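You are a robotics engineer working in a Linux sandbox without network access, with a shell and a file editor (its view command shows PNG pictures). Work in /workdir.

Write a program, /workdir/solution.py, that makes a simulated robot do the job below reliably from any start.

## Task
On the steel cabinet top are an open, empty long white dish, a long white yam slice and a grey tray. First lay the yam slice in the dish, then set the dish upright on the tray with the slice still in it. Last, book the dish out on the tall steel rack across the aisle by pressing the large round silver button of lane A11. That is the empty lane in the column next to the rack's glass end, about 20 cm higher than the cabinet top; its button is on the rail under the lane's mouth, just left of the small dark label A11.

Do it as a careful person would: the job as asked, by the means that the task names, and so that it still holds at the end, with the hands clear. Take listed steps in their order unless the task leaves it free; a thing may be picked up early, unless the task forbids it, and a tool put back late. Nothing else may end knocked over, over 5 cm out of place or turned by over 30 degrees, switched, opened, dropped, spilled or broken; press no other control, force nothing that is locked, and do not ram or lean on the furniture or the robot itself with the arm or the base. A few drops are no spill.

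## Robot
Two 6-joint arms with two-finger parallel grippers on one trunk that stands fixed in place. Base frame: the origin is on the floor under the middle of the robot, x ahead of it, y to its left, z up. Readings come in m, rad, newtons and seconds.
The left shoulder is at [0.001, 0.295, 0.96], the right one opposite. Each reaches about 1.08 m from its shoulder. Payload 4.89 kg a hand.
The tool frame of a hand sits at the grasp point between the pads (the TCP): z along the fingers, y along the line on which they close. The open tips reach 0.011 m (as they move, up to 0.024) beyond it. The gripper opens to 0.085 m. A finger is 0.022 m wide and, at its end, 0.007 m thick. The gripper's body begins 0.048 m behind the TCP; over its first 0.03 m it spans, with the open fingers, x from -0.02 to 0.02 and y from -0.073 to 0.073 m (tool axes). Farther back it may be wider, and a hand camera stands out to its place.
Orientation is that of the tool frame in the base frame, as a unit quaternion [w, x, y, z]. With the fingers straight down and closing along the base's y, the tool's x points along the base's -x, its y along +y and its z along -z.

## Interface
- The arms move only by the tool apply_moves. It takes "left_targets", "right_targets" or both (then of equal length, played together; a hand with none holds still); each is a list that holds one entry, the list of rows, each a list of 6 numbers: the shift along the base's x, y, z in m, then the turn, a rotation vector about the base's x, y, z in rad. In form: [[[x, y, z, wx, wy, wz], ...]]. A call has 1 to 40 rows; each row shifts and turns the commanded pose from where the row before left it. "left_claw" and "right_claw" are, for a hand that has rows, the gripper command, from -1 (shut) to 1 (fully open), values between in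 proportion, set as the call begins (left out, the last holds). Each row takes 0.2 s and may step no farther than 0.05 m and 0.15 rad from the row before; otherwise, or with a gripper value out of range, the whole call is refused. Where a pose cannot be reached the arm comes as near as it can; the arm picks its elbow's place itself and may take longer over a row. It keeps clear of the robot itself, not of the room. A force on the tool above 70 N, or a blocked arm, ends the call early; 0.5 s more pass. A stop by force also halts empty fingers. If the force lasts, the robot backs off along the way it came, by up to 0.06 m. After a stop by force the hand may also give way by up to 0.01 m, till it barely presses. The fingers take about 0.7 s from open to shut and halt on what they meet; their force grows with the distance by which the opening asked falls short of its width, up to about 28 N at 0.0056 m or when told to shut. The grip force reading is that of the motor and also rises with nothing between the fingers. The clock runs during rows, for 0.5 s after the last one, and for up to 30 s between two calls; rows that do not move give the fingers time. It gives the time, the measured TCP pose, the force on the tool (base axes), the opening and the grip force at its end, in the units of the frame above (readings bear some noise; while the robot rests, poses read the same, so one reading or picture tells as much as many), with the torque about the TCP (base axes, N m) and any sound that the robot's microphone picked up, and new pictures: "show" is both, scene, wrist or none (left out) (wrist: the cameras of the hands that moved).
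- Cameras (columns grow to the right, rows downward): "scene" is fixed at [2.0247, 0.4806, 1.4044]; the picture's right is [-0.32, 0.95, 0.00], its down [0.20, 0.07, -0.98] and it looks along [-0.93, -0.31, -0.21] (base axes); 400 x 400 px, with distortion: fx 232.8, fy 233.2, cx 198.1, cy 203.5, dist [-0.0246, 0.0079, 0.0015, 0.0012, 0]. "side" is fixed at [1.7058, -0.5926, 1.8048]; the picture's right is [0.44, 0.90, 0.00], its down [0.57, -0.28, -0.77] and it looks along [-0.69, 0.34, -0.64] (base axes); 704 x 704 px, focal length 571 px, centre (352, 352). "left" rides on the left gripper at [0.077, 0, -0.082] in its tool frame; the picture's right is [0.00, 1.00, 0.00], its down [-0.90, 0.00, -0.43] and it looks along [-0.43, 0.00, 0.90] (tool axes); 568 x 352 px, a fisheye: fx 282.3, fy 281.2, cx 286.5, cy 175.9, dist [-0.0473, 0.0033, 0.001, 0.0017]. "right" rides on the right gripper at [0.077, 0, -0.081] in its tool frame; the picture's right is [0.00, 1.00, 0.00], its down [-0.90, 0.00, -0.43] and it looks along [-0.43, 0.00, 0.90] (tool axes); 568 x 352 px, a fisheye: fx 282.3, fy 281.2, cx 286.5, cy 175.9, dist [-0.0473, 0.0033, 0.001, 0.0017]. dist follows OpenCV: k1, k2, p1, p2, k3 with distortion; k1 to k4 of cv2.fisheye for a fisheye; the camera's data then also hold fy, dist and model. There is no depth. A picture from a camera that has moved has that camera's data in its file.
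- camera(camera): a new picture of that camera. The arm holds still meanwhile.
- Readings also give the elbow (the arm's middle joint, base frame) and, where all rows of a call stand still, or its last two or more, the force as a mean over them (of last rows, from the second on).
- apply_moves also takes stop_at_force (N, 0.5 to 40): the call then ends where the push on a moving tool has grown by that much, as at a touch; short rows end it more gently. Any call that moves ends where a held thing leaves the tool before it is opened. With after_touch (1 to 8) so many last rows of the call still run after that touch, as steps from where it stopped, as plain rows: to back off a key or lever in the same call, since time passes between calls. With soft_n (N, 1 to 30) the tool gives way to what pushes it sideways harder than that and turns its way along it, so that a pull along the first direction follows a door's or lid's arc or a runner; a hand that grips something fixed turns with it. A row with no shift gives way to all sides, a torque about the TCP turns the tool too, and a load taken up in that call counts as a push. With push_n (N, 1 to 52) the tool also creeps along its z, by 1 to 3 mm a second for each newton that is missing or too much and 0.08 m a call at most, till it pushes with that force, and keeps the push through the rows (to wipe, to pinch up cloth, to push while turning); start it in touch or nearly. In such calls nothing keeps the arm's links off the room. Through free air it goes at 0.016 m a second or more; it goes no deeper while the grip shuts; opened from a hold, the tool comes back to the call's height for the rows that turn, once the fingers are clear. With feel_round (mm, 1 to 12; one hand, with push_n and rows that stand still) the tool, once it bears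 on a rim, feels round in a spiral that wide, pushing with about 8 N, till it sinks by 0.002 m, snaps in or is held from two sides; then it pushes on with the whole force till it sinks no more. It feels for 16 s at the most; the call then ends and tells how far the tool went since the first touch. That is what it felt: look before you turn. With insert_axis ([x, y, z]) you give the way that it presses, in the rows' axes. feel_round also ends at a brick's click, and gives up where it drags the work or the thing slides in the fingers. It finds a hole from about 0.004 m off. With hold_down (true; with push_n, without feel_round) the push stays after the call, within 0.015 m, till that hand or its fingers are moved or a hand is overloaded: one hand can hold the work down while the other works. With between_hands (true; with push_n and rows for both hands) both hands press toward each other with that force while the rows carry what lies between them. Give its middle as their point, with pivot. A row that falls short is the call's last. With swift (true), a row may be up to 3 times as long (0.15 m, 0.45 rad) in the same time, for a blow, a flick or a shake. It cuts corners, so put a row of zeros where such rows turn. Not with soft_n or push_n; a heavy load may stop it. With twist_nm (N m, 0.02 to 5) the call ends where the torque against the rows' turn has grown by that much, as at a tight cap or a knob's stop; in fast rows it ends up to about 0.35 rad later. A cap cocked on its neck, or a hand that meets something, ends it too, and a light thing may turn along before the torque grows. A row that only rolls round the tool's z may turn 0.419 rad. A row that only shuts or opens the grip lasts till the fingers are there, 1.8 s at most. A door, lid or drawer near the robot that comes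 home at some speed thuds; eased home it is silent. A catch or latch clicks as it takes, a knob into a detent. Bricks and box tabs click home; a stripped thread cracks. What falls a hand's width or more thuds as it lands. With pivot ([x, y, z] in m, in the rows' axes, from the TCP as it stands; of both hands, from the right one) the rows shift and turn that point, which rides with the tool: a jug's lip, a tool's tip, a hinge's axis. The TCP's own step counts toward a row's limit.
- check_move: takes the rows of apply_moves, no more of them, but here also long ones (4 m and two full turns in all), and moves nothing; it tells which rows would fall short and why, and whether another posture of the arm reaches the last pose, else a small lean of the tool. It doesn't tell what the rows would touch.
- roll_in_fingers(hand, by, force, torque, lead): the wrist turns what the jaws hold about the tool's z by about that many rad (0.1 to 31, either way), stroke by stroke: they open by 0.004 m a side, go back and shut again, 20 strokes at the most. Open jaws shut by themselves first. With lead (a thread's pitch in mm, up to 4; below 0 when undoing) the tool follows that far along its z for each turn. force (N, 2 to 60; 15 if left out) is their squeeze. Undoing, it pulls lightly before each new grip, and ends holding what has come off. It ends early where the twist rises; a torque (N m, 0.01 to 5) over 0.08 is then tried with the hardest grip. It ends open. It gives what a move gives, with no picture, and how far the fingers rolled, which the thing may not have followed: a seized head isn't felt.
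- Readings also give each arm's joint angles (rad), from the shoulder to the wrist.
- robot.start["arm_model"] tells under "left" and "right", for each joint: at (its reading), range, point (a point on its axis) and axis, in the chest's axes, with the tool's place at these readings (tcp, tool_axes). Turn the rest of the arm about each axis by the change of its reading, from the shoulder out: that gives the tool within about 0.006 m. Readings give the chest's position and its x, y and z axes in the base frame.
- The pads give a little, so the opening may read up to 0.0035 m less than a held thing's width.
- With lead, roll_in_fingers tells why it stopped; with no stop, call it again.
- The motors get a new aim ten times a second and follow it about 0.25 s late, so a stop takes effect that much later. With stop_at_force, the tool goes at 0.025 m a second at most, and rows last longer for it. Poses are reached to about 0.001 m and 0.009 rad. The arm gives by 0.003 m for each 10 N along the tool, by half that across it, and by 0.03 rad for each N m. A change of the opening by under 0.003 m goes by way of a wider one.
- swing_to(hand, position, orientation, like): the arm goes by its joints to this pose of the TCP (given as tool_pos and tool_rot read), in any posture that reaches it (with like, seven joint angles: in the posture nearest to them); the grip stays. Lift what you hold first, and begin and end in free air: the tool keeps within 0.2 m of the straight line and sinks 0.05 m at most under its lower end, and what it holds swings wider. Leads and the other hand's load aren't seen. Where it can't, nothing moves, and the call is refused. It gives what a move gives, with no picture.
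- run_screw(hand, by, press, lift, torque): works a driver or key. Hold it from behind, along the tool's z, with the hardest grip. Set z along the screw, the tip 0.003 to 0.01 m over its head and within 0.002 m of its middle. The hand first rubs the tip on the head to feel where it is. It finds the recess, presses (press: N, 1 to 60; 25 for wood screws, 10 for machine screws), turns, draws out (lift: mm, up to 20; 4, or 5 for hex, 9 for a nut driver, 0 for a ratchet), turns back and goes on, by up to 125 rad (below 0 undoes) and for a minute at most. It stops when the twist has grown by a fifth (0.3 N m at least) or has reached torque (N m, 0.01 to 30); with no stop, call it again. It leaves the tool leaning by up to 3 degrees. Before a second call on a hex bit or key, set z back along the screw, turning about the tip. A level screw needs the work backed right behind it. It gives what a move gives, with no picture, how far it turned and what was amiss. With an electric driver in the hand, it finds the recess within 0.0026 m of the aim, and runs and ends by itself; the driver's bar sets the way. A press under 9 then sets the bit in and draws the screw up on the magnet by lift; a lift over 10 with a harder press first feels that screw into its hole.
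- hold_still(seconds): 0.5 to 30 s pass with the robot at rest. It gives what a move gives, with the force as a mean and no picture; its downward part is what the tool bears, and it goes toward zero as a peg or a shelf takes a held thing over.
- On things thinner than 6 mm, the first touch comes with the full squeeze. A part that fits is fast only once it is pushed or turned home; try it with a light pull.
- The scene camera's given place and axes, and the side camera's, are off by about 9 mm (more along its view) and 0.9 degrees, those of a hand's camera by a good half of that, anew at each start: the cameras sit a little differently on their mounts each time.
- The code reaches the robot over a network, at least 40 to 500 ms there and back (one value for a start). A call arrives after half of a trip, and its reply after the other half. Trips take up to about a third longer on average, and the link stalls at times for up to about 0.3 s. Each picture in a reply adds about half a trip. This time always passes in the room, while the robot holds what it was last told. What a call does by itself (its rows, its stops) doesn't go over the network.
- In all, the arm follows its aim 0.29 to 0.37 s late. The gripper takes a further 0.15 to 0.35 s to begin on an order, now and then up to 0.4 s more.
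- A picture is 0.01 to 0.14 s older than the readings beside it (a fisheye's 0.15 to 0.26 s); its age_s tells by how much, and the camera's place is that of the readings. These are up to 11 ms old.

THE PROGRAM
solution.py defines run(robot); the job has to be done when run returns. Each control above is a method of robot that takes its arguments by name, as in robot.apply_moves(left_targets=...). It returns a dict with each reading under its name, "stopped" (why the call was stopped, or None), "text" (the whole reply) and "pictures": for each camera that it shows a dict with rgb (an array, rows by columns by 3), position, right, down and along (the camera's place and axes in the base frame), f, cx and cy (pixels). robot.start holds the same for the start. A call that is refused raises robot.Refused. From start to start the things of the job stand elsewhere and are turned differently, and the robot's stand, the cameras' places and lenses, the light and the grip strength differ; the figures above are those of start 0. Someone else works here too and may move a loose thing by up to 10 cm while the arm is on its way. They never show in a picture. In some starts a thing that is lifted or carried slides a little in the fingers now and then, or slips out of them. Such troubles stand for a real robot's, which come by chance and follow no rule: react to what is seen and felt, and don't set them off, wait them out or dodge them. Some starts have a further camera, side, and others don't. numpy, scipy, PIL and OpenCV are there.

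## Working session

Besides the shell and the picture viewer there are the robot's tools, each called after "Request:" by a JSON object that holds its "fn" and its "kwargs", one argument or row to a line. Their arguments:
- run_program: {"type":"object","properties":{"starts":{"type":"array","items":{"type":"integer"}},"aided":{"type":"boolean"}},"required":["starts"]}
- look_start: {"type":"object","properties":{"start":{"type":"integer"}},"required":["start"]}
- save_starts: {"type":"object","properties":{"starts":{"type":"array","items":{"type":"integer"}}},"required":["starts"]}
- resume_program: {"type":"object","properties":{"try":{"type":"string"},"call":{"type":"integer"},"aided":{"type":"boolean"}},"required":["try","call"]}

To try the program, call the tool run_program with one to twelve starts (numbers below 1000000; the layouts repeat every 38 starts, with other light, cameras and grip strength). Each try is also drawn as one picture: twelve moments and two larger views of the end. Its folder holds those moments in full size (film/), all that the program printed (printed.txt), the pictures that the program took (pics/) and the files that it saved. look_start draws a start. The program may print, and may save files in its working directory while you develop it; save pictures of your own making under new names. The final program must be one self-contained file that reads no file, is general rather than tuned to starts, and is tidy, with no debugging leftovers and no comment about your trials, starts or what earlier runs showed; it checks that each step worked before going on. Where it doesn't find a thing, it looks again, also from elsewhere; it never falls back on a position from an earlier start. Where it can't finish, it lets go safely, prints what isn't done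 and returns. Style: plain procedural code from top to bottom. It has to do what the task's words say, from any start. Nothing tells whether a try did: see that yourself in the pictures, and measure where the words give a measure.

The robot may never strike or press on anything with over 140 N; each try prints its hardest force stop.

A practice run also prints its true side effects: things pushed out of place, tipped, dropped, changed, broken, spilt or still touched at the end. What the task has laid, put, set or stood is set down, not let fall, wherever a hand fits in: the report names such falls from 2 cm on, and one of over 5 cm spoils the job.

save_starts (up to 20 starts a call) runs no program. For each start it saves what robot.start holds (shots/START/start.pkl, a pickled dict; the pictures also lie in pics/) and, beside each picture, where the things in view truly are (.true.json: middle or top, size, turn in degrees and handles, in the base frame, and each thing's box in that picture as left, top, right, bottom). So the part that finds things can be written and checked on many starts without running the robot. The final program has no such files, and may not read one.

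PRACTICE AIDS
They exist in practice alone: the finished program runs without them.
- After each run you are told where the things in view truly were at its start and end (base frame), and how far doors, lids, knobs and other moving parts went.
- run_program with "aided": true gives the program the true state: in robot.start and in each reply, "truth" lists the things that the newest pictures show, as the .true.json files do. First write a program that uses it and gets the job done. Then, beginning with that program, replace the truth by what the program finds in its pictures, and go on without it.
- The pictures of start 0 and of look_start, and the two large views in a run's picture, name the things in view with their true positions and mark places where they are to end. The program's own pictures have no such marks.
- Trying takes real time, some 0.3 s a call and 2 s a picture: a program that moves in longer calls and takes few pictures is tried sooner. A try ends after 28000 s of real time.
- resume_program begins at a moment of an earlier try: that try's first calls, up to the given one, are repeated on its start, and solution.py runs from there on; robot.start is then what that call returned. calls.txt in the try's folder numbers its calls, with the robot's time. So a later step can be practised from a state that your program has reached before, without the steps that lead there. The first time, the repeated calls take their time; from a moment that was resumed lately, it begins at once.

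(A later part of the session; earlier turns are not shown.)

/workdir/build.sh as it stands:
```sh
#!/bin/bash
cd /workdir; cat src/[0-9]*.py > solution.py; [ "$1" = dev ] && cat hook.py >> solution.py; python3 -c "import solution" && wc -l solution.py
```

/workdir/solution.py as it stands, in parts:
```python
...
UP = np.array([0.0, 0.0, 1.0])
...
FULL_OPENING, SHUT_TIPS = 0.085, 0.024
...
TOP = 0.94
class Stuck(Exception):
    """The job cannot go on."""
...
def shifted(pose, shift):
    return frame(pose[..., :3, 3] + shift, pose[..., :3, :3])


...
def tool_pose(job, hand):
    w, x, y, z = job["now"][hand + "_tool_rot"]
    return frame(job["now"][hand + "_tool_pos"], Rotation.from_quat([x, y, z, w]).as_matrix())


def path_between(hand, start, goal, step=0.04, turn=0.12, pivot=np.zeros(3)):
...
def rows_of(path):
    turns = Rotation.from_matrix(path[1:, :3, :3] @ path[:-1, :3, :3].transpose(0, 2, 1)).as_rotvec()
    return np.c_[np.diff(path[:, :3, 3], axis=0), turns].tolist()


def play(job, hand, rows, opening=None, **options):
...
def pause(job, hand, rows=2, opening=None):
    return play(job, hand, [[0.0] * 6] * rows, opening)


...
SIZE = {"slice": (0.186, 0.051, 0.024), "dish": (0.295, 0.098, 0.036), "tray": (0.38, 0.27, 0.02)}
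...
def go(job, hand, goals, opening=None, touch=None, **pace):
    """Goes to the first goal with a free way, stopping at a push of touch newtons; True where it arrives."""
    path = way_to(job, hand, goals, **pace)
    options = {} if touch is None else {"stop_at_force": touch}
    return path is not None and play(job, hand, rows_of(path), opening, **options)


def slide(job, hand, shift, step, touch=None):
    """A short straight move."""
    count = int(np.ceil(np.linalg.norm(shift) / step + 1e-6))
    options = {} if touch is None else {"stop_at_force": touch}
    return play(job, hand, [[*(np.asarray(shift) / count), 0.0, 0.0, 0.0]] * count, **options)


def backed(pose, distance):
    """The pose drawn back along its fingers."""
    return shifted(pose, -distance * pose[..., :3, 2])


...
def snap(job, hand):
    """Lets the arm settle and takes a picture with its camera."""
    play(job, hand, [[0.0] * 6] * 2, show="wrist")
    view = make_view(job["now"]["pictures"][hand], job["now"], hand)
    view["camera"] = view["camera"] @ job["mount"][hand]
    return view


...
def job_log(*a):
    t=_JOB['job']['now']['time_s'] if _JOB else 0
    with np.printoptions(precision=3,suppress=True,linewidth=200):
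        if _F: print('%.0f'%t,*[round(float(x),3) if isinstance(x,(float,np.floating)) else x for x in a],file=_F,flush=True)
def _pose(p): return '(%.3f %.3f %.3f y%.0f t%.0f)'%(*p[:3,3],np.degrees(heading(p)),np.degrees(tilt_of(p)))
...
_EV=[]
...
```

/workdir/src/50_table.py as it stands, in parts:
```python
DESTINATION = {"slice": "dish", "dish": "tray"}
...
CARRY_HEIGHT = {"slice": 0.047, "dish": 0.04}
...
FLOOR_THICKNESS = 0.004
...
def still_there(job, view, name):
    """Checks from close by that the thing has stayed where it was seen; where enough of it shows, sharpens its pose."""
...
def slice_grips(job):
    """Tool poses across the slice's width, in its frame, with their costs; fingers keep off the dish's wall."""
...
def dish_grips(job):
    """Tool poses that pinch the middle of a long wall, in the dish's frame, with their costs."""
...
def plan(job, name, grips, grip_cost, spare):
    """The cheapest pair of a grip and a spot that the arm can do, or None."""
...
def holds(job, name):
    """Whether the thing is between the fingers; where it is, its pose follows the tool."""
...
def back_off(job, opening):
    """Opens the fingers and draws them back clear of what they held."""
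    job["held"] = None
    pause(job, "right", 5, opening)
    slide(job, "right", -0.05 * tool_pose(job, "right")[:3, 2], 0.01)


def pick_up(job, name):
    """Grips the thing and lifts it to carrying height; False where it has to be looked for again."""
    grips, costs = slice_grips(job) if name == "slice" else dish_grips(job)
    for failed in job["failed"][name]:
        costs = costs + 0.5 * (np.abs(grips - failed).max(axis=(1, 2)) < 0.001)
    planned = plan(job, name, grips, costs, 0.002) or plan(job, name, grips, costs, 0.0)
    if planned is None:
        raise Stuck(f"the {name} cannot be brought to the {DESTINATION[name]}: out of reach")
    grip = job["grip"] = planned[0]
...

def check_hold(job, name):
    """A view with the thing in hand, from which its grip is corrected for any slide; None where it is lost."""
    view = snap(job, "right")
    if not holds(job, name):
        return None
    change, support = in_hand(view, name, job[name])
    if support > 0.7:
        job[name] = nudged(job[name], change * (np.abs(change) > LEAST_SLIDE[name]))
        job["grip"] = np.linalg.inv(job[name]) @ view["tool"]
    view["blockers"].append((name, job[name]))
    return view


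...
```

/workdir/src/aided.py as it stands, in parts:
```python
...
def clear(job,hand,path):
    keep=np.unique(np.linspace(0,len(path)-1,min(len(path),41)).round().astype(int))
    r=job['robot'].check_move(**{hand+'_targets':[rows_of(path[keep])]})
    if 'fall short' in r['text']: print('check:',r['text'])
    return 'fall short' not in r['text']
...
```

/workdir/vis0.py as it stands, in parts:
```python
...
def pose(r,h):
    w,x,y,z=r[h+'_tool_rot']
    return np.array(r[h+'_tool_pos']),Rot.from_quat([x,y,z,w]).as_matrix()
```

Request:
{"fn": "run_program", "kwargs": {
  "starts": [76,93,100,101,112,84],
  "aided": true
}}

```text
start 76: the program ran to its end; ended at 259 s after 135 calls; force stops 0; side effects: none; picture: runs/008_start76/film.png
truly, at the start (base frame, m): yam slice middle [0.75, -0.626, 0.952], turned 34.0 degrees; long dish middle [0.777, -0.305, 0.958], turned -81.0 degrees; service tray middle [1.088, -0.354, 0.95], turned -10.0 degrees
truly, at the end (base frame, m): yam slice middle [1.079, -0.347, 0.96], turned 169.0 degrees; long dish middle [1.075, -0.349, 0.962], turned -11.0 degrees; service tray middle [1.088, -0.354, 0.95], turned -10.0 degrees; lane a eleven button middle [0.605, 0.884, 1.149], slid to -0.0 (shut 0.0, open 0.004); lane a ten button middle [0.605, 0.884, 1.044], slid to -0.0 (shut 0.0, open 0.004); lane a twelve button middle [0.605, 0.884, 1.254], slid to -0.0 (shut 0.0, open 0.004); lane b eleven button middle [0.715, 0.884, 1.149], slid to -0.0 (shut 0.0, open 0.004); lane b ten button middle [0.715, 0.884, 1.044], slid to -0.0 (shut 0.0, open 0.004); lane a nine button middle [0.605, 0.884, 0.939], slid to -0.0 (shut 0.0, open 0.004); lane a thirteen button middle [0.605, 0.884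, 1.359], slid to -0.0 (shut 0.0, open 0.004); lane c eleven button middle [0.825, 0.884, 1.149], slid to -0.0 (shut 0.0, open 0.004); lane b nine button middle [0.715, 0.884, 0.939], slid to -0.0 (shut 0.0, open 0.004); lane b thirteen button middle [0.715, 0.884, 1.359], slid to -0.0 (shut 0.0, open 0.004); lane c ten button middle [0.825, 0.884, 1.044], slid to -0.0 (shut 0.0, open 0.004); dish lid middle [0.605, 1.048, 1.115], turned -90.0 degrees; lane c twelve button middle [0.825, 0.884, 1.254], slid to -0.0 (shut 0.0, open 0.004)
truly, parts that move: top tool drawer unit drawer slides from 0 (shut) to 480 (open) mm: 0 at the start, 0 to 0 on the way, 0 at the end; lane a thirteen button slides from 0 (shut) to 4 (open) mm: -0 at the start, -0 to -0 on the way, -0 at the end; lane c eleven button slides from 0 (shut) to 4 (open) mm: -0 at the start, -0 to -0 on the way, -0 at the end; lane c twelve button slides from 0 (shut) to 4 (open) mm: -0 at the start, -0 to -0 on the way, -0 at the end; lane c ten button slides from 0 (shut) to 4 (open) mm: -0 at the start, -0 to -0 on the way, -0 at the end; lane b nine button slides from 0 (shut) to 4 (open) mm: -0 at the start, -0 to -0 on the way, -0 at the end; lane a fourteen button slides from 0 (shut) to 4 (open) mm: -0 at the start, -0 to -0 on the way, -0 at the end; lane b fourteen button slides from 0 (shut) to 4 (open) mm: -0 at the start, -0 to -0 on the way, -0 at the end
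Done: the slice is in the dish, the dish is on the tray and lane A11 is booked out.
surve pick_:s! pick_:s deliv:s pick_:d deliv:d press | t=259 cpu=27 pics=27

start 93: the program ran to its end; ended at 231 s after 123 calls; force stops 0; side effects: none; picture: runs/008_start93/film.png
truly, at the start (base frame, m): yam slice middle [0.66, -0.574, 0.952], turned -10.0 degrees; long dish middle [0.768, -0.239, 0.958], turned 90.0 degrees; service tray middle [1.056, -0.509, 0.95], turned -5.0 degrees; lane a eleven button middle [0.555, 0.884, 1.149], slid to -0.0 (shut 0.0, open 0.004)
truly, at the end (base frame, m): yam slice middle [1.046, -0.51, 0.96], turned -5.0 degrees; long dish middle [1.045, -0.509, 0.962], turned -5.0 degrees; service tray middle [1.056, -0.509, 0.95], turned -5.0 degrees; lane a eleven button middle [0.555, 0.884, 1.149], slid to -0.0 (shut 0.0, open 0.004); lane a ten button middle [0.555, 0.884, 1.044], slid to -0.0 (shut 0.0, open 0.004); lane a twelve button middle [0.555, 0.884, 1.254], slid to -0.0 (shut 0.0, open 0.004); lane b eleven button middle [0.665, 0.884, 1.149], slid to -0.0 (shut 0.0, open 0.004); lane b ten button middle [0.665, 0.884, 1.044], slid to -0.0 (shut 0.0, open 0.004); lane b twelve button middle [0.665, 0.884, 1.254], slid to -0.0 (shut 0.0, open 0.004); lane a nine button middle [0.555, 0.884, 0.939], slid to -0.0 (shut 0.0, open 0.004); lane a thirteen button middle [0.555, 0.884, 1.359], slid to -0.0 (shut 0.0, open 0.004); lane c eleven button middle [0.775, 0.884, 1.149], slid to -0.0 (shut 0.0, open 0.004); lane b nine button middle [0.665, 0.884, 0.939], slid to -0.0 (shut 0.0, open 0.004); lane b thirteen button middle [0.665, 0.884, 1.359], slid to -0.0 (shut 0.0, open 0.004); lane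 c ten button middle [0.775, 0.884, 1.044], slid to -0.0 (shut 0.0, open 0.004); lane c twelve button middle [0.775, 0.884, 1.254], slid to -0.0 (shut 0.0, open 0.004)
truly, parts that move: lane a eleven button slides from 0 (shut) to 4 (open) mm: -0 at the start, -0 to 4 on the way, -0 at the end; lane a ten button slides from 0 (shut) to 4 (open) mm: -0 at the start, -0 to -0 on the way, -0 at the end; lane b eleven button slides from 0 (shut) to 4 (open) mm: -0 at the start, -0 to -0 on the way, -0 at the end; lane a twelve button slides from 0 (shut) to 4 (open) mm: -0 at the start, -0 to -0 on the way, -0 at the end; lane b ten button slides from 0 (shut) to 4 (open) mm: -0 at the start, -0 to -0 on the way, -0 at the end; lane b twelve button slides from 0 (shut) to 4 (open) mm: -0 at the start, -0 to -0 on the way, -0 at the end; lane a nine button slides from 0 (shut) to 4 (open) mm: -0 at the start, -0 to -0 on the way, -0 at the end; lane c eleven button slides from 0 (shut) to 4 (open) mm: -0 at the start, -0 to -0 on the way, -0 at the end
Done: the slice is in the dish, the dish is on the tray and lane A11 is booked out.
surve pick_:s deliv:s pick_:d deliv:d press | t=231 cpu=26 pics=25

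start 100: the program ran to its end; ended at 231 s after 125 calls; force stops 0; side effects: none; picture: runs/008_start100/film.png
truly, at the start (base frame, m): yam slice middle [0.693, -0.817, 0.952], turned 152.0 degrees; long dish middle [0.783, -0.431, 0.958], turned 91.0 degrees; service tray middle [1.087, -0.598, 0.95], turned -5.0 degrees; lane a eleven button middle [0.605, 0.834, 1.149], slid to -0.0 (shut 0.0, open 0.004)
truly, at the end (base frame, m): yam slice middle [1.078, -0.602, 0.96], turned -3.0 degrees; long dish middle [1.076, -0.6, 0.962], turned -4.0 degrees; service tray middle [1.087, -0.598, 0.95], turned -5.0 degrees; lane a eleven button middle [0.605, 0.834, 1.149], slid to -0.0 (shut 0.0, open 0.004); lane a ten button middle [0.605, 0.834, 1.044], slid to -0.0 (shut 0.0, open 0.004); lane a twelve button middle [0.605, 0.834, 1.254], slid to -0.0 (shut 0.0, open 0.004); lane b eleven button middle [0.715, 0.834, 1.149], slid to -0.0 (shut 0.0, open 0.004); lane b ten button middle [0.715, 0.834, 1.044], slid to -0.0 (shut 0.0, open 0.004); lane b twelve button middle [0.715, 0.834, 1.254], slid to -0.0 (shut 0.0, open 0.004); lane a nine button middle [0.605, 0.834, 0.939], slid to -0.0 (shut 0.0, open 0.004); lane a thirteen button middle [0.605, 0.834, 1.359], slid to -0.0 (shut 0.0, open 0.004); lane c eleven button middle [0.825, 0.834, 1.149], slid to -0.0 (shut 0.0, open 0.004); lane b nine button middle [0.715, 0.834, 0.939], slid to -0.0 (shut 0.0, open 0.004); lane b thirteen button middle [0.715, 0.834, 1.359], slid to -0.0 (shut 0.0, open 0.004); dish lid middle [0.605, 0.998, 1.115], turned -90.0 degrees; lane c ten button middle [0.825, 0.834, 1.044], slid to -0.0 (shut 0.0, open 0.004)
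truly, parts that move: lane a eleven button slides from 0 (shut) to 4 (open) mm: -0 at the start, -0 to 4 on the way, -0 at the end; top tool drawer unit drawer slides from 0 (shut) to 480 (open) mm: 0 at the start, 0 to 0 on the way, 0 at the end; second tool drawer unit drawer slides from 0 (shut) to 480 (open) mm: 0 at the start, 0 to 0 on the way, 0 at the end; lane a ten button slides from 0 (shut) to 4 (open) mm: -0 at the start, -0 to -0 on the way, -0 at the end; lane a twelve button slides from 0 (shut) to 4 (open) mm: -0 at the start, -0 to -0 on the way, -0 at the end; lane b eleven button slides from 0 (shut) to 4 (open) mm: -0 at the start, -0 to -0 on the way, -0 at the end; lane b ten button slides from 0 (shut) to 4 (open) mm: -0 at the start, -0 to -0 on the way, -0 at the end; lane b twelve button slides from 0 (shut) to 4 (open) mm: -0 at the start, -0 to -0 on the way, -0 at the end
Done: the slice is in the dish, the dish is on the tray and lane A11 is booked out.
surve still:s! pick_:s! pick_:s deliv:s pick_:d deliv:d press | t=231 cpu=26 pics=27

start 101: the program ran to its end; ended at 306 s after 143 calls; force stops 0; side effects: none; picture: runs/008_start101/film.png
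truly, at the start (base frame, m): yam slice middle [0.708, -0.863, 0.952], turned -86.0 degrees; long dish middle [0.748, -0.384, 0.958], turned 89.0 degrees; service tray middle [1.079, -0.555, 0.95], turned -43.0 degrees
truly, at the end (base frame, m): yam slice middle [1.063, -0.574, 0.96], turned -44.0 degrees; long dish middle [1.06, -0.573, 0.962], turned 137.0 degrees; service tray middle [1.079, -0.555, 0.95], turned -43.0 degrees; lane a eleven button middle [0.605, 0.784, 1.149], slid to -0.0 (shut 0.0, open 0.004); lane a ten button middle [0.605, 0.784, 1.044], slid to -0.0 (shut 0.0, open 0.004); lane a twelve button middle [0.605, 0.784, 1.254], slid to -0.0 (shut 0.0, open 0.004); lane b eleven button middle [0.715, 0.784, 1.149], slid to -0.0 (shut 0.0, open 0.004); lane b ten button middle [0.715, 0.784, 1.044], slid to -0.0 (shut 0.0, open 0.004); lane b twelve button middle [0.715, 0.784, 1.254], slid to -0.0 (shut 0.0, open 0.004); lane a nine button middle [0.605, 0.784, 0.939], slid to -0.0 (shut 0.0, open 0.004); lane a thirteen button middle [0.605, 0.784, 1.359], slid to -0.0 (shut 0.0, open 0.004); lane c eleven button middle [0.825, 0.784, 1.149], slid to -0.0 (shut 0.0, open 0.004); lane b nine button middle [0.715, 0.784, 0.939], slid to -0.0 (shut 0.0, open 0.004); lane b thirteen button middle [0.715, 0.784, 1.359], slid to -0.0 (shut 0.0, open 0.004); dish lid middle [0.605, 0.948, 1.115], turned -90.0 degrees; lane c ten button middle [0.825, 0.784, 1.044], slid to -0.0 (shut 0.0, open 0.004)
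truly, parts that move: top tool drawer unit drawer slides from 0 (shut) to 480 (open) mm: 0 at the start, 0 to 0 on the way, 0 at the end; second tool drawer unit drawer slides from 0 (shut) to 480 (open) mm: 0 at the start, 0 to 0 on the way, 0 at the end; lane a eleven button slides from 0 (shut) to 4 (open) mm: -0 at the start, -0 to 4 on the way, -0 at the end; lane a twelve button slides from 0 (shut) to 4 (open) mm: -0 at the start, -0 to -0 on the way, -0 at the end; lane a ten button slides from 0 (shut) to 4 (open) mm: -0 at the start, -0 to -0 on the way, -0 at the end; lane b eleven button slides from 0 (shut) to 4 (open) mm: -0 at the start, -0 to -0 on the way, -0 at the end; lane b twelve button slides from 0 (shut) to 4 (open) mm: -0 at the start, -0 to -0 on the way, -0 at the end; lane a thirteen button slides from 0 (shut) to 4 (open) mm: -0 at the start, -0 to -0 on the way, -0 at the end
Done: the slice is in the dish, the dish is on the tray and lane A11 is booked out.
surve pick_:s let_g deliv:s pick_:s deliv:s pick_:d deliv:d press | t=306 cpu=29 pics=30

start 112: the program ran to its end; ended at 208 s after 113 calls; force stops 0; side effects: none; picture: runs/008_start112/film.png
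truly, at the start (base frame, m): yam slice middle [0.156, -0.896, 0.952], turned -178.0 degrees; long dish middle [0.31, -0.691, 0.958], turned -135.0 degrees; service tray middle [0.48, -0.918, 0.95], turned -135.0 degrees; lane a eleven button middle [0.982, 0.198, 1.149], slid to -0.0 (shut 0.0, open 0.004)
truly, at the end (base frame, m): yam slice middle [0.48, -0.914, 0.96], turned -135.0 degrees; long dish middle [0.479, -0.916, 0.962], turned -135.0 degrees; service tray middle [0.48, -0.918, 0.95], turned -135.0 degrees; lane a eleven button middle [0.982, 0.198, 1.149], slid to -0.0 (shut 0.0, open 0.004); lane a ten button middle [0.982, 0.198, 1.044], slid to -0.0 (shut 0.0, open 0.004); lane a twelve button middle [0.982, 0.198, 1.254], slid to -0.0 (shut 0.0, open 0.004); lane b eleven button middle [1.06, 0.12, 1.149], slid to -0.0 (shut 0.0, open 0.004); lane b ten button middle [1.06, 0.12, 1.044], slid to -0.0 (shut 0.0, open 0.004); lane b twelve button middle [1.06, 0.12, 1.254], slid to -0.0 (shut 0.0, open 0.004); lane a nine button middle [0.982, 0.198, 0.939], slid to -0.0 (shut 0.0, open 0.004); lane a thirteen button middle [0.982, 0.198, 1.359], slid to -0.0 (shut 0.0, open 0.004); lane c eleven button middle [1.138, 0.042, 1.149], slid to -0.0 (shut 0.0, open 0.004); lane b nine button middle [1.06, 0.12, 0.939], slid to -0.0 (shut 0.0, open 0.004); lane b thirteen button middle [1.06, 0.12, 1.359], slid to -0.0 (shut 0.0, open 0.004); dish lid middle [1.098, 0.313, 1.115], turned -135.0 degrees; lane c ten button middle [1.138, 0.042, 1.044], slid to -0.0 (shut 0.0, open 0.004)
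truly, parts that move: lane a eleven button slides from 0 (shut) to 4 (open) mm: -0 at the start, -0 to 4 on the way, -0 at the end; lane a twelve button slides from 0 (shut) to 4 (open) mm: -0 at the start, -0 to -0 on the way, -0 at the end; lane a ten button slides from 0 (shut) to 4 (open) mm: -0 at the start, -0 to -0 on the way, -0 at the end; lane b eleven button slides from 0 (shut) to 4 (open) mm: -0 at the start, -0 to -0 on the way, -0 at the end; lane b twelve button slides from 0 (shut) to 4 (open) mm: -0 at the start, -0 to -0 on the way, -0 at the end; lane a thirteen button slides from 0 (shut) to 4 (open) mm: -0 at the start, -0 to -0 on the way, -0 at the end; lane b ten button slides from 0 (shut) to 4 (open) mm: -0 at the start, -0 to -0 on the way, -0 at the end; lane b thirteen button slides from 0 (shut) to 4 (open) mm: -0 at the start, -0 to -0 on the way, -0 at the end
Done: the slice is in the dish, the dish is on the tray and lane A11 is booked out.
surve pick_:s deliv:s pick_:d deliv:d press | t=208 cpu=25 pics=23

start 84: the program ran to its end; ended at 285 s after 156 calls; force stops 0; side effects: none; picture: runs/008_start84/film.png
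truly, at the start (base frame, m): yam slice middle [0.738, -0.773, 0.952], turned -67.0 degrees; long dish middle [0.915, -0.24, 0.958], turned 170.0 degrees; service tray middle [1.04, -0.534, 0.95], turned -165.0 degrees; lane a eleven button middle [0.555, 0.834, 1.149], slid to -0.0 (shut 0.0, open 0.004)
truly, at the end (base frame, m): yam slice middle [1.04, -0.536, 0.96], turned 12.0 degrees; long dish middle [1.04, -0.536, 0.962], turned -165.0 degrees; service tray middle [1.04, -0.534, 0.95], turned -165.0 degrees; lane a eleven button middle [0.555, 0.834, 1.149], slid to -0.0 (shut 0.0, open 0.004); lane a ten button middle [0.555, 0.834, 1.044], slid to -0.0 (shut 0.0, open 0.004); lane a twelve button middle [0.555, 0.834, 1.254], slid to -0.0 (shut 0.0, open 0.004); lane b eleven button middle [0.665, 0.834, 1.149], slid to -0.0 (shut 0.0, open 0.004); lane b ten button middle [0.665, 0.834, 1.044], slid to -0.0 (shut 0.0, open 0.004); lane b twelve button middle [0.665, 0.834, 1.254], slid to -0.0 (shut 0.0, open 0.004); lane a nine button middle [0.555, 0.834, 0.939], slid to -0.0 (shut 0.0, open 0.004); lane a thirteen button middle [0.555, 0.834, 1.359], slid to -0.0 (shut 0.0, open 0.004); lane c eleven button middle [0.775, 0.834, 1.149], slid to -0.0 (shut 0.0, open 0.004); lane b nine button middle [0.665, 0.834, 0.939], slid to -0.0 (shut 0.0, open 0.004); lane b thirteen button middle [0.665, 0.834, 1.359], slid to -0.0 (shut 0.0, open 0.004); lane c ten button middle [0.775, 0.834, 1.044], slid to -0.0 (shut 0.0, open 0.004); lane c twelve button middle [0.775, 0.834, 1.254], slid to -0.0 (shut 0.0, open 0.004)
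truly, parts that move: lane a eleven button slides from 0 (shut) to 4 (open) mm: -0 at the start, -0 to 4 on the way, -0 at the end; top tool drawer unit drawer slides from 0 (shut) to 480 (open) mm: 0 at the start, 0 to 0 on the way, 0 at the end; second tool drawer unit drawer slides from 0 (shut) to 480 (open) mm: 0 at the start, 0 to 0 on the way, 0 at the end; lane a ten button slides from 0 (shut) to 4 (open) mm: -0 at the start, -0 to -0 on the way, -0 at the end; lane a twelve button slides from 0 (shut) to 4 (open) mm: -0 at the start, -0 to -0 on the way, -0 at the end; lane b eleven button slides from 0 (shut) to 4 (open) mm: -0 at the start, -0 to -0 on the way, -0 at the end; lane b ten button slides from 0 (shut) to 4 (open) mm: -0 at the start, -0 to -0 on the way, -0 at the end; lane b twelve button slides from 0 (shut) to 4 (open) mm: -0 at the start, -0 to -0 on the way, -0 at the end
Done: the slice is in the dish, the dish is on the tray and lane A11 is booked out.
surve pick_:s! pick_:s let_g deliv:s pick_:s deliv:s pick_:d deliv:d press | t=285 cpu=29 pics=31
```

```bash
cd /workdir; f(){ grep -v "snap\|== look_closely .* True\|== still_there .* True\|step \[" runs/$1/debug.txt | cut -c1-200; }; f 008_start76; echo; f 008_start101 | sed -n 1,40p
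```

```text
21 mount 1.0 [-5.018  2.482  4.163 -0.467  2.412  0.128]
21 search slice 5 (0.748 -0.626 0.940 y34 t0) sup 0.91 seen 1.0 err[-2 1 -0 y-0.2] tilt 0
21 search dish 5 (0.775 -0.306 0.940 y99 t0) sup 0.791 seen 1.0 err[1 -2 0 y-0.3] tilt 0
21 search tray 5 (1.085 -0.354 0.940 y170 t0) sup 0.846 seen 0.949 err[-3 -1 -0 y0.2] tilt 0
21 == survey None
39 search dish 1 (0.776 -0.306 0.940 y99 t0) sup 0.893 seen 1.0 err[1 -1 -0 y-0.1] tilt 0
43 search slice 1 (0.749 -0.627 0.940 y34 t0) sup 1.0 seen 1.0 err[-1 0 -0 y-0.2] tilt 0
43 == slice_in_dish False
43 plan slice 0.002 ('grip', array([0.   , 0.   , 0.026]), array([ 0.,  0., -1.]), 'spot', '(0.000 0.000 0.004 y0 t0)')
48 track slice (0.749 -0.627 0.940 y34 t0) sup 0.753 seen 1.0 moved [ 0.102 -0.942  0.016] err[-1 -1 -0 y-0.1] tilt 0
54   STOP right stopped in row 10 (right hand): the force on the tool changed by as mu heard None [ 0.751 -0.627  0.98 ] [-1.1 -0.4  2.7] 0.07
58 == pick_up slice False
63 search dish 1 (0.777 -0.306 0.940 y99 t0) sup 0.929 seen 1.0 err[1 -1 -0 y-0.1] tilt 0
68 search slice 1 (0.809 -0.632 0.940 y32 t0) sup 1.0 seen 1.0 err[-2 0 -0 y-0.2] tilt 0
68 == slice_in_dish False
68 plan slice 0.002 ('grip', array([0.   , 0.   , 0.026]), array([ 0.,  0., -1.]), 'spot', '(0.000 0.000 0.004 y0 t0)')
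75 track slice (0.811 -0.632 0.940 y31 t0) sup 0.742 seen 1.0 moved [ 2.496 -1.471 -0.013] err[1 -1 -0 y-0.6] tilt 0
86 == pick_up slice True
88 in hand slice (0.813 -0.632 0.984 y32 t2) sup 0.812 slid [ -0.586  -1.219  -2.484   7.582 -25.294   5.739] err[0 -1 -2 y-0.2] tilt 0
88 plan slice 0.001 ('grip', array([-0.002, -0.   ,  0.025]), array([ 0.001, -0.004, -1.   ]), 'spot', '(0.000 0.000 0.004 y0 t0)')
94 in hand slice (0.776 -0.308 0.985 y99 t0) sup 0.996 slid [-0.533 -0.819 -1.734  4.651 -0.313  0.667] err[0 -0 -2 y-0.2] tilt 0
94 track dish (0.778 -0.306 0.940 y99 t0) sup 0.974 seen 0.226 moved [-0.    -1.199 -0.071] err[1 1 -0 y-0.2] tilt 0
100   STOP right stopped in row 17 (right hand): the force on the tool changed by as mu heard None [ 0.778 -0.307  0.969] [ 1.  -0.7 -1.4] 0.049
100 lower slice asked 0.053 went 0.043
104 == deliver slice None
109 search dish 1 (0.778 -0.306 0.940 y99 t0) sup 0.899 seen 1.0 err[1 -1 -0 y-0.0] tilt 0
109 search slice 1 (0.778 -0.308 0.944 y99 t0) sup 1.0 seen 1.0 err[-1 1 -0 y0.0] tilt 0
109 == slice_in_dish True
114 search tray 1 (1.086 -0.355 0.940 y170 t0) sup 0.958 seen 0.87 err[-1 -1 -0 y-0.1] tilt 0
114 == dish_on_tray False
114 plan dish 0.002 ('grip', array([0.007, 0.047, 0.037]), array([-0.53 , -0.263, -0.806]), 'spot', '(0.012 0.000 0.004 y0 t0)')
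123 track dish (0.778 -0.307 0.940 y99 t0) sup 0.964 seen 0.494 moved [-1.096 -0.667 -0.011] err[2 0 -0 y0.0] tilt 0
123 track slice (0.779 -0.308 0.944 y99 t0) sup 1.0 seen 0.634 moved [ 0.269 -0.537  0.061] err[-1 0 -0 y0.0] tilt 0
128   STOP right stopped in row 11 (right hand): the force on the tool changed by as mu heard None [ 0.731 -0.305  0.98 ] [0.1 0.  0.7] 0.015
133 == pick_up dish True
134 in hand dish (0.777 -0.305 0.983 y98 t2) sup 0.993 slid [  1.01   -0.783   2.37   23.35   -5.968 -10.709] err[-0 -1 2 y0.4] tilt 0
134 plan dish 0.001 ('grip', array([0.009, 0.047, 0.04 ]), array([-0.53 , -0.26 , -0.807]), 'spot', '(0.012 0.000 0.004 y0 t0)')
141 in hand dish (1.075 -0.354 0.983 y169 t1) sup 0.995 slid [  0.682   0.163   1.68   18.433  -7.819 -10.576] err[0 -2 1 y0.3] tilt 1
141 track tray (1.088 -0.354 0.940 y169 t0) sup 0.844 seen 0.326 moved [-1.432 -0.881  0.016] err[0 -0 -0 y-0.9] tilt 0
146   STOP right stopped in row 16 (right hand): the force on the tool changed by as mu heard None [ 1.058 -0.396  0.984] [ 0.2  0.4 -1.5] 0.005
146 lower dish asked 0.046 went 0.036
151 == deliver dish None
151   NO WAY right 2 [[ 0.959 -0.359  1.14 ]]
163 search dish 1 (1.074 -0.350 0.944 y169 t0) sup 0.922 seen 0.994 err[-0 -1 -0 y-0.1] tilt 0
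163 search slice 1 (1.077 -0.348 0.948 y169 t0) sup 0.989 seen 1.0 err[1 2 -0 y0.1] tilt 0
163 == slice_in_dish True
167 search tray 1 (1.086 -0.355 0.940 y170 t0) sup 0.974 seen 0.848 err[-2 -1 -0 y-0.1] tilt 0
167 == dish_on_tray True
189 mount 0.989 [-1.55  -1.09   5.361  0.237  2.223  5.154]
189 corner (array([0.547, 0.902, 1.14 ]), np.float64(88.0))
215 label [0.653 0.891 1.148] 0.944
220 label [0.653 0.885 1.148] 0.956
224 label [0.65  0.885 1.145] 0.957
224 crossing [0.652 0.893 1.149]
252   STOP left None heard click [0.603 0.856 1.148] [ 0.1 -2.7  0. ] 0.0
257 == press_button True

25 mount 1.0 [-1.412 -1.349 -4.539  0.72   4.36  -3.115]
25 search slice 5 (0.706 -0.865 0.940 y-86 t0) sup 0.994 seen 1.0 err[2 -2 -0 y-0.3] tilt 0
25 search dish 5 (0.749 -0.386 0.940 y88 t0) sup 0.721 seen 1.0 err[-2 -1 -0 y-0.5] tilt 0
25 search tray 5 (1.072 -0.552 0.940 y137 t0) sup 0.663 seen 1.0 err[-7 -3 0 y0.0] tilt 0
25 == survey None
42 search dish 1 (0.749 -0.385 0.940 y89 t0) sup 0.893 seen 1.0 err[-1 -1 -0 y-0.5] tilt 0
48 search slice 1 (0.707 -0.864 0.940 y-86 t0) sup 1.0 seen 1.0 err[1 -1 -0 y-0.2] tilt 0
48 == slice_in_dish False
48 plan slice 0.002 ('grip', array([0.   , 0.   , 0.026]), array([ 0.,  0., -1.]), 'spot', '(0.000 0.000 0.004 y180 t0)')
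55 track slice (0.707 -0.863 0.940 y-86 t0) sup 0.871 seen 1.0 moved [-1.092  0.456 -0.076] err[-0 -1 -0 y0.0] tilt 0
68 == pick_up slice True
70 in hand slice (0.708 -0.862 0.983 y-86 t1) sup 0.902 slid [-0.496  1.438 -3.064 -8.075  7.44   5.176] err[-1 -0 -2 y0.3] tilt 0
70 plan slice 0.001 ('grip', array([-0.001,  0.002,  0.025]), array([-0.004, -0.007, -1.   ]), 'spot', '(0.000 0.000 0.004 y180 t0)')
73   STOP right stopped in row 9 (right hand): the held thing left the tool; the comma heard None [ 0.72  -0.759  1.011] [-0.3 -0.6 -1. ] 0.0
73 == let_go None
73 == deliver slice None
79 search dish 1 (0.749 -0.385 0.940 y89 t0) sup 0.917 seen 1.0 err[-1 -1 -0 y-0.5] tilt 0
85 search slice 1 (0.710 -0.843 0.940 y-87 t0) sup 0.968 seen 1.0 err[-1 -1 0 y0.2] tilt 0
85 == slice_in_dish False
85 plan slice 0.002 ('grip', array([0.   , 0.   , 0.026]), array([ 0.,  0., -1.]), 'spot', '(0.000 0.000 0.004 y180 t0)')
91 track slice (0.711 -0.843 0.940 y-87 t0) sup 0.849 seen 1.0 moved [ 0.27   0.312 -0.079] err[-1 -0 -0 y0.3] tilt 0
105 == pick_up slice True
106 in hand slice (0.711 -0.845 0.984 y-87 t0) sup 0.869 slid [ 0.147  0.595 -2.274 -2.956  5.889  3.232] err[-0 0 -2 y0.4] tilt 0
106 plan slice 0.001 ('grip', array([-0.   ,  0.   ,  0.027]), array([ 0.   ,  0.003, -1.   ]), 'spot', '(0.000 0.000 0.004 y180 t0)')
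115 in hand slice (0.748 -0.385 0.984 y-92 t1) sup 0.977 slid [ 0.985 -0.162 -1.693 -2.627  3.41  -4.327] err[1 -0 -2 y-0.5] tilt 0
115 track dish (0.747 -0.385 0.940 y88 t0) sup 0.976 seen 0.25 moved [-0.018  1.645 -0.379] err[-1 1 -0 y-0.6] tilt 0
122   STOP right stopped in row 18 (right hand): the force on the tool changed by as mu heard None [ 0.748 -0.386  0.971] [-0.4 -0.5  1. ] 0.049
122 lower slice asked 0.053 went 0.042
126 == deliver slice None
133 search dish 1 (0.748 -0.385 0.940 y88 t0) sup 0.911 seen 1.0 err[-1 -0 -0 y-0.5] tilt 0
133 search slice 1 (0.748 -0.388 0.944 y-92 t0) sup 0.989 seen 1.0 err[1 -0 -0 y-0.2] tilt 0
133 == slice_in_dish True
139 search tray 1 (1.077 -0.554 0.940 y137 t0) sup 0.717 seen 0.92 err[-2 -1 0 y-0.3] tilt 0
144 search tray 2 (1.079 -0.556 0.940 y137 t0) sup 0.867 seen 0.957 err[1 -1 0 y0.0] tilt 0
144 == dish_on_tray False
144 plan dish 0.002 ('grip', array([0.005, 0.047, 0.038]), array([-0.407, -0.283, -0.869]), 'spot', '(0.000 0.032 0.004 y0 t0)')
153 track dish (0.748 -0.383 0.940 y88 t0) sup 0.91 seen 0.464 moved [ 2.121  0.321 -0.12 ] err[1 0 -0 y-0.5] tilt 0
153 track slice (0.748 -0.385 0.944 y-92 t0) sup 1.0 seen 0.624 moved [-2.713 -0.322  0.026] err[-2 -0 -0 y-0.3] tilt 0
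166 == pick_up dish True
167 in hand dish (0.747 -0.381 0.976 y89 t3) sup 0.912 slid [  2.192  -0.914  -3.075  27.874 -44.662   5.538] err[2 1 2 y-0.2] tilt 2
```

```bash
cd /workdir && f(){ grep -v "snap\|== look_closely .* True\|== still_there .* True\|step \[" runs/$1/debug.txt | cut -c1-200; }; f 008_start84 | sed -n 1,48p; echo; f 008_start100 | sed -n 8,20p; grep -h "corner\|label\|crossing" runs/008_*/debug.txt
```

```text
20 mount 1.0 [ 1.435 -0.506  9.021  1.893  4.985  6.108]
20 search slice 5 (0.738 -0.774 0.939 y-67 t0) sup 0.976 seen 1.0 err[1 -0 -1 y-0.4] tilt 0
20 search dish 5 (0.914 -0.241 0.940 y170 t0) sup 0.76 seen 1.0 err[1 1 0 y-0.3] tilt 0
20 search tray 5 (1.039 -0.535 0.940 y15 t0) sup 0.914 seen 1.0 err[1 1 -0 y-0.0] tilt 0
20 == survey None
36 search dish 1 (0.915 -0.241 0.940 y170 t0) sup 0.885 seen 0.881 err[-0 1 -0 y-0.3] tilt 0
42 search slice 1 (0.738 -0.774 0.940 y-67 t0) sup 0.989 seen 1.0 err[1 -0 -0 y-0.3] tilt 0
42 == slice_in_dish False
42 plan slice 0.002 ('grip', array([-0.003,  0.   ,  0.028]), array([ 0.174,  0.   , -0.985]), 'spot', '(0.000 0.000 0.004 y180 t0)')
47 track slice (0.739 -0.773 0.940 y-67 t0) sup 0.903 seen 1.0 moved [0.109 0.836 0.009] err[1 1 -0 y-0.4] tilt 0
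60 == pick_up slice False
65 search dish 1 (0.915 -0.241 0.940 y170 t0) sup 0.889 seen 0.857 err[-0 1 -0 y-0.3] tilt 0
71 search slice 1 (0.771 -0.857 0.940 y-73 t0) sup 1.0 seen 0.989 err[1 -1 -0 y0.4] tilt 0
71 == slice_in_dish False
71 plan slice 0.002 ('grip', array([-0.003,  0.   ,  0.028]), array([ 0.174, -0.   , -0.985]), 'spot', '(0.000 0.000 0.004 y180 t0)')
79 track slice (0.771 -0.857 0.940 y-73 t0) sup 0.774 seen 1.0 moved [ 0.433 -0.436 -0.046] err[1 -2 -0 y0.1] tilt 0
90 == pick_up slice True
91 in hand slice (0.770 -0.858 0.985 y-73 t1) sup 0.909 slid [ 0.264 -1.084 -1.57   6.938  9.456  0.059] err[1 -0 -1 y0.2] tilt 0
91 plan slice 0.001 ('grip', array([-0.003, -0.   ,  0.028]), array([ 0.17 ,  0.004, -0.985]), 'spot', '(0.000 0.000 0.004 y180 t0)')
94   STOP right stopped in row 12 (right hand): the held thing left the tool; the comm heard None [ 0.808 -0.693  1.014] [ 1.   0.2 -1.7] 0.0
94 == let_go None
94 == deliver slice None
101 search dish 1 (0.915 -0.241 0.940 y170 t0) sup 0.891 seen 0.875 err[0 1 -0 y-0.3] tilt 0
106 search slice 1 (0.794 -0.756 0.940 y-65 t0) sup 1.0 seen 1.0 err[0 -1 -0 y0.1] tilt 0
106 == slice_in_dish False
106 plan slice 0.002 ('grip', array([-0.003,  0.   ,  0.028]), array([ 0.174, -0.   , -0.985]), 'spot', '(0.000 0.000 0.004 y180 t0)')
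114 track slice (0.794 -0.756 0.940 y-65 t0) sup 0.946 seen 1.0 moved [-0.111 -0.579 -0.129] err[0 -2 -0 y-0.1] tilt 0
125 == pick_up slice True
126 in hand slice (0.795 -0.759 0.985 y-65 t4) sup 0.914 slid [ 3.349 -0.088 -1.266 -0.006 67.324 -5.661] err[5 -2 -1 y-0.4] tilt 0
126 plan slice 0.001 ('grip', array([-0.003,  0.001,  0.028]), array([ 0.177, -0.003, -0.984]), 'spot', '(0.000 0.000 0.004 y180 t0)')
134 in hand slice (0.913 -0.241 0.977 y-12 t0) sup 0.979 slid [ -1.583  -0.309  -9.709   5.111   4.781 -46.597] err[-0 -2 -0 y0.6] tilt 0
134 track dish (0.915 -0.242 0.939 y170 t0) sup 1.0 seen 0.238 moved [ 0.016  1.195 -0.313] err[-0 2 -1 y-0.4] tilt 0
140   STOP right stopped in row 18 (right hand): the force on the tool changed by as mu heard None [ 0.913 -0.24   0.981] [-0.3 -1.5  0.1] 0.049
140 lower slice asked 0.053 went 0.043
144 == deliver slice None
152 search dish 1 (0.915 -0.240 0.940 y170 t0) sup 0.8 seen 0.923 err[0 0 -0 y-0.3] tilt 0
152 search slice 1 (0.914 -0.240 0.944 y-13 t0) sup 1.0 seen 1.0 err[-1 -1 -0 y-0.2] tilt 0
152 == slice_in_dish True
158 search tray 1 (1.039 -0.535 0.940 y15 t0) sup 0.926 seen 0.877 err[1 1 0 y-0.1] tilt 0
158 == dish_on_tray False
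158 plan dish 0.002 ('grip', array([ 0.005, -0.047,  0.038]), array([-0.407,  0.283, -0.869]), 'spot', '(0.000 0.000 0.004 y180 t0)')
163 track dish (0.913 -0.240 0.940 y170 t0) sup 0.934 seen 0.542 moved [ 1.195 -0.192 -0.232] err[2 0 -0 y-0.3] tilt 0
163 track slice (0.915 -0.239 0.944 y-13 t0) sup 1.0 seen 0.817 moved [0.183 1.219 0.038] err[-1 1 -0 y-0.2] tilt 0
173 == pick_up dish True
174 in hand dish (0.924 -0.244 0.982 y170 t0) sup 0.848 slid [-10.091   0.957   1.726   8.173  -6.212   0.666] err[-8 0 -1 y-0.3] tilt 0
174 plan dish 0.001 ('grip', array([ 0.006, -0.049,  0.04 ]), array([-0.408,  0.288, -0.867]), 'spot', '(0.000 0.000 0.004 y180 t0)')
180 in hand dish (1.039 -0.535 0.978 y-165 t2) sup 0.947 slid [  0.043   0.897  -3.638  -7.149 -32.347   2.77 ] err[1 -1 1 y0.1] tilt 2
180 track tray (1.039 -0.534 0.940 y14 t0) sup 1.0 seen 0.13 moved [0.004 1.23  0.001] err[1 -0 0 y-1.0] tilt 0

40 == slice_in_dish False
40 plan slice 0.002 ('grip', array([0.   , 0.   , 0.026]), array([ 0.,  0., -1.]), 'spot', '(0.000 0.000 0.004 y180 t0)')
44 track slice (0.699 -0.816 0.940 y154 t0) sup 0.215 seen 1.0 moved [-4.116 -3.695 -0.034] err[37 55 -0 y2.6] tilt 0
44 == still_there slice False
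44 == pick_up slice False
49 search dish 1 (0.784 -0.431 0.940 y91 t0) sup 0.893 seen 1.0 err[0 -1 -0 y-0.1] tilt 0
54 search slice 1 (0.758 -0.787 0.940 y151 t0) sup 1.0 seen 1.0 err[-1 1 -0 y-0.2] tilt 0
54 == slice_in_dish False
54 plan slice 0.002 ('grip', array([0.   , 0.   , 0.026]), array([ 0.,  0., -1.]), 'spot', '(0.000 0.000 0.004 y0 t0)')
58 track slice (0.758 -0.787 0.940 y150 t0) sup 0.968 seen 1.0 moved [ 0.279 -0.12  -0.07 ] err[-1 1 -0 y-0.5] tilt 0
68 == pick_up slice True
70 in hand slice (0.758 -0.787 0.983 y151 t0) sup 0.991 slid [ 0.943 -0.163 -3.629  3.298 -7.448  0.988] err[1 0 -3 y-0.5] tilt 0
70 plan slice 0.001 ('grip', array([-0.   , -0.001,  0.027]), array([-0.003,  0.001, -1.   ]), 'spot', '(0.000 0.000 0.004 y0 t0)')
167 corner (array([0.486, 0.838, 1.14 ]), np.float64(89.00000000000001))
190 label [0.654 0.827 1.143] 0.952
196 label [0.655 0.821 1.144] 0.959
201 label [0.645 0.833 1.142] 0.95
201 crossing [0.65  0.848 1.148]
235 corner (array([0.535, 0.791, 1.14 ]), np.float64(89.99999999999999))
257 label [0.651 0.791 1.15 ] 0.92
264 label [0.651 0.791 1.15 ] 0.956
269 label [0.65  0.791 1.148] 0.941
269 crossing [0.651 0.795 1.15 ]
145 corner (array([0.955, 0.248, 1.14 ]), np.float64(43.99999999999999))
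164 label [1.014 0.165 1.149] 0.937
170 label [1.016 0.163 1.15 ] 0.952
175 label [1.018 0.169 1.147] 0.955
175 crossing [1.025 0.172 1.15 ]
189 corner (array([0.547, 0.902, 1.14 ]), np.float64(88.0))
215 label [0.653 0.891 1.148] 0.944
220 label [0.653 0.885 1.148] 0.956
224 label [0.65  0.885 1.145] 0.957
224 crossing [0.652 0.893 1.149]
217 corner (array([0.486, 0.848, 1.14 ]), np.float64(89.00000000000001))
240 label [0.602 0.83  1.149] 0.914
246 label [0.603 0.837 1.149] 0.95
251 label [0.6   0.837 1.147] 0.94
251 crossing [0.602 0.844 1.15 ]
157 corner (array([0.506, 0.882, 1.14 ]), np.float64(91.0))
182 label [0.603 0.893 1.15 ] 0.927
188 label [0.602 0.887 1.149] 0.945
192 label [0.599 0.882 1.144] 0.943
192 crossing [0.602 0.894 1.149]
```

```bash
cd /workdir && python3 - <<'E'
p='src/50_table.py'; s=open(p).read()
a=s.index('def pick_up('); b=s.index('def check_hold(')
s=s[:a]+'''def unmoved(job, name):
    """Looks whether the thing, and the slice that it may carry, still lies where it was seen."""
    view = snap(job, "right")
    return still_there(job, view, name) and (name == "slice" or still_there(job, view, "slice"))


def pick_up(job, name):
    """Grips the thing and lifts it to carrying height; False where it has to be looked for again."""
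    grips, costs = slice_grips(job) if name == "slice" else dish_grips(job)
    for failed in job["failed"][name]:
        costs = costs + 0.5 * (np.abs(grips - failed).max(axis=(1, 2)) < 0.001)
    planned = plan(job, name, grips, costs, 0.002) or plan(job, name, grips, costs, 0.0)
    if planned is None:
        raise Stuck(f"the {name} cannot be brought to the {DESTINATION[name]}: out of reach")
    grip = planned[0]
    if not go(job, "right", backed(job[name] @ grip, 0.06), FULL_OPENING if name == "slice" else 0.015):
        job["failed"][name].append(grip)
        return False
    if not unmoved(job, name):
        return False
    by_dish = np.all(np.abs(np.linalg.inv(job["dish"]) @ job["slice"])[:2, 3] < [0.19, 0.1])
    opening = 0.015 if name == "dish" else 0.061 if by_dish else 0.07
    if go(job, "right", backed(job[name] @ grip, 0.04), opening) and pause(job, "right"):
        go(job, "right", job[name] @ grip, touch=5, step=0.005)
    if np.linalg.norm(tool_pose(job, "right")[:3, 3] - (job[name] @ grip)[:3, 3]) < 0.011:
        pause(job, "right", 1, 0.0)
        in_place = unmoved(job, name)
        job["grip"] = np.linalg.inv(job[name]) @ tool_pose(job, "right")
        if in_place and holds(job, name):
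            lowest = job[name][2, 3] - abs(job[name][2, 0]) * SIZE[name][0] / 2
            slide(job, "right", max(TOP + CARRY_HEIGHT[name] - lowest, 0.015) * UP, 0.01)
            return holds(job, name)
    job["failed"][name].append(grip)
    back_off(job, opening)
    return False


'''+s[b:]
open(p,'w').write(s)
E
cat > fault.py <<'E'

# ---- development: simulated drops ----
_carry=carry_to; _DROPPED={}
def carry_to(job,name,pose):
    if name not in _DROPPED:
        _DROPPED[name]=1
        rng=np.random.default_rng(int(job['robot'].start['right_tool_pos'][0]*1e4)+len(name)+SEED)
        goal=shifted(pose,(CARRY_HEIGHT[name]-FLOOR_THICKNESS)*UP)@job['grip']; pv=np.linalg.inv(job['grip'])[:3,3]
        path=path_between('right',tool_pose(job,'right'),goal,0.02,0.1,pv)
        d=np.linalg.norm((path@np.r_[pv,1])[:,:2]-pose[:2,3],axis=1); want=rng.uniform(*{'slice':(0.02,0.12),'dish':(0.07,0.21)}[name])
        k=max(2,int(np.argmin(abs(d-want)))); play(job,'right',rows_of(path[:k+1]))
        if holds(job,name):
            job_log('FAULT drop',name,d[k],_pose(job[name])); _EV.append('DROP')
            pause(job,'right',5,0.075 if name=='slice' else 0.03); slide(job,'right',0.04*UP,0.02); pause(job,'right',1,0.0)
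        return holds(job,name)
    return _carry(job,name,pose)
_run2=run
def run(robot):
    _DROPPED.clear(); globals()['book_out']=lambda job: None; _run2(robot)
SEED=0
E
./build.sh dev && cat fault.py >> solution.py
```

```text
1010 solution.py
```

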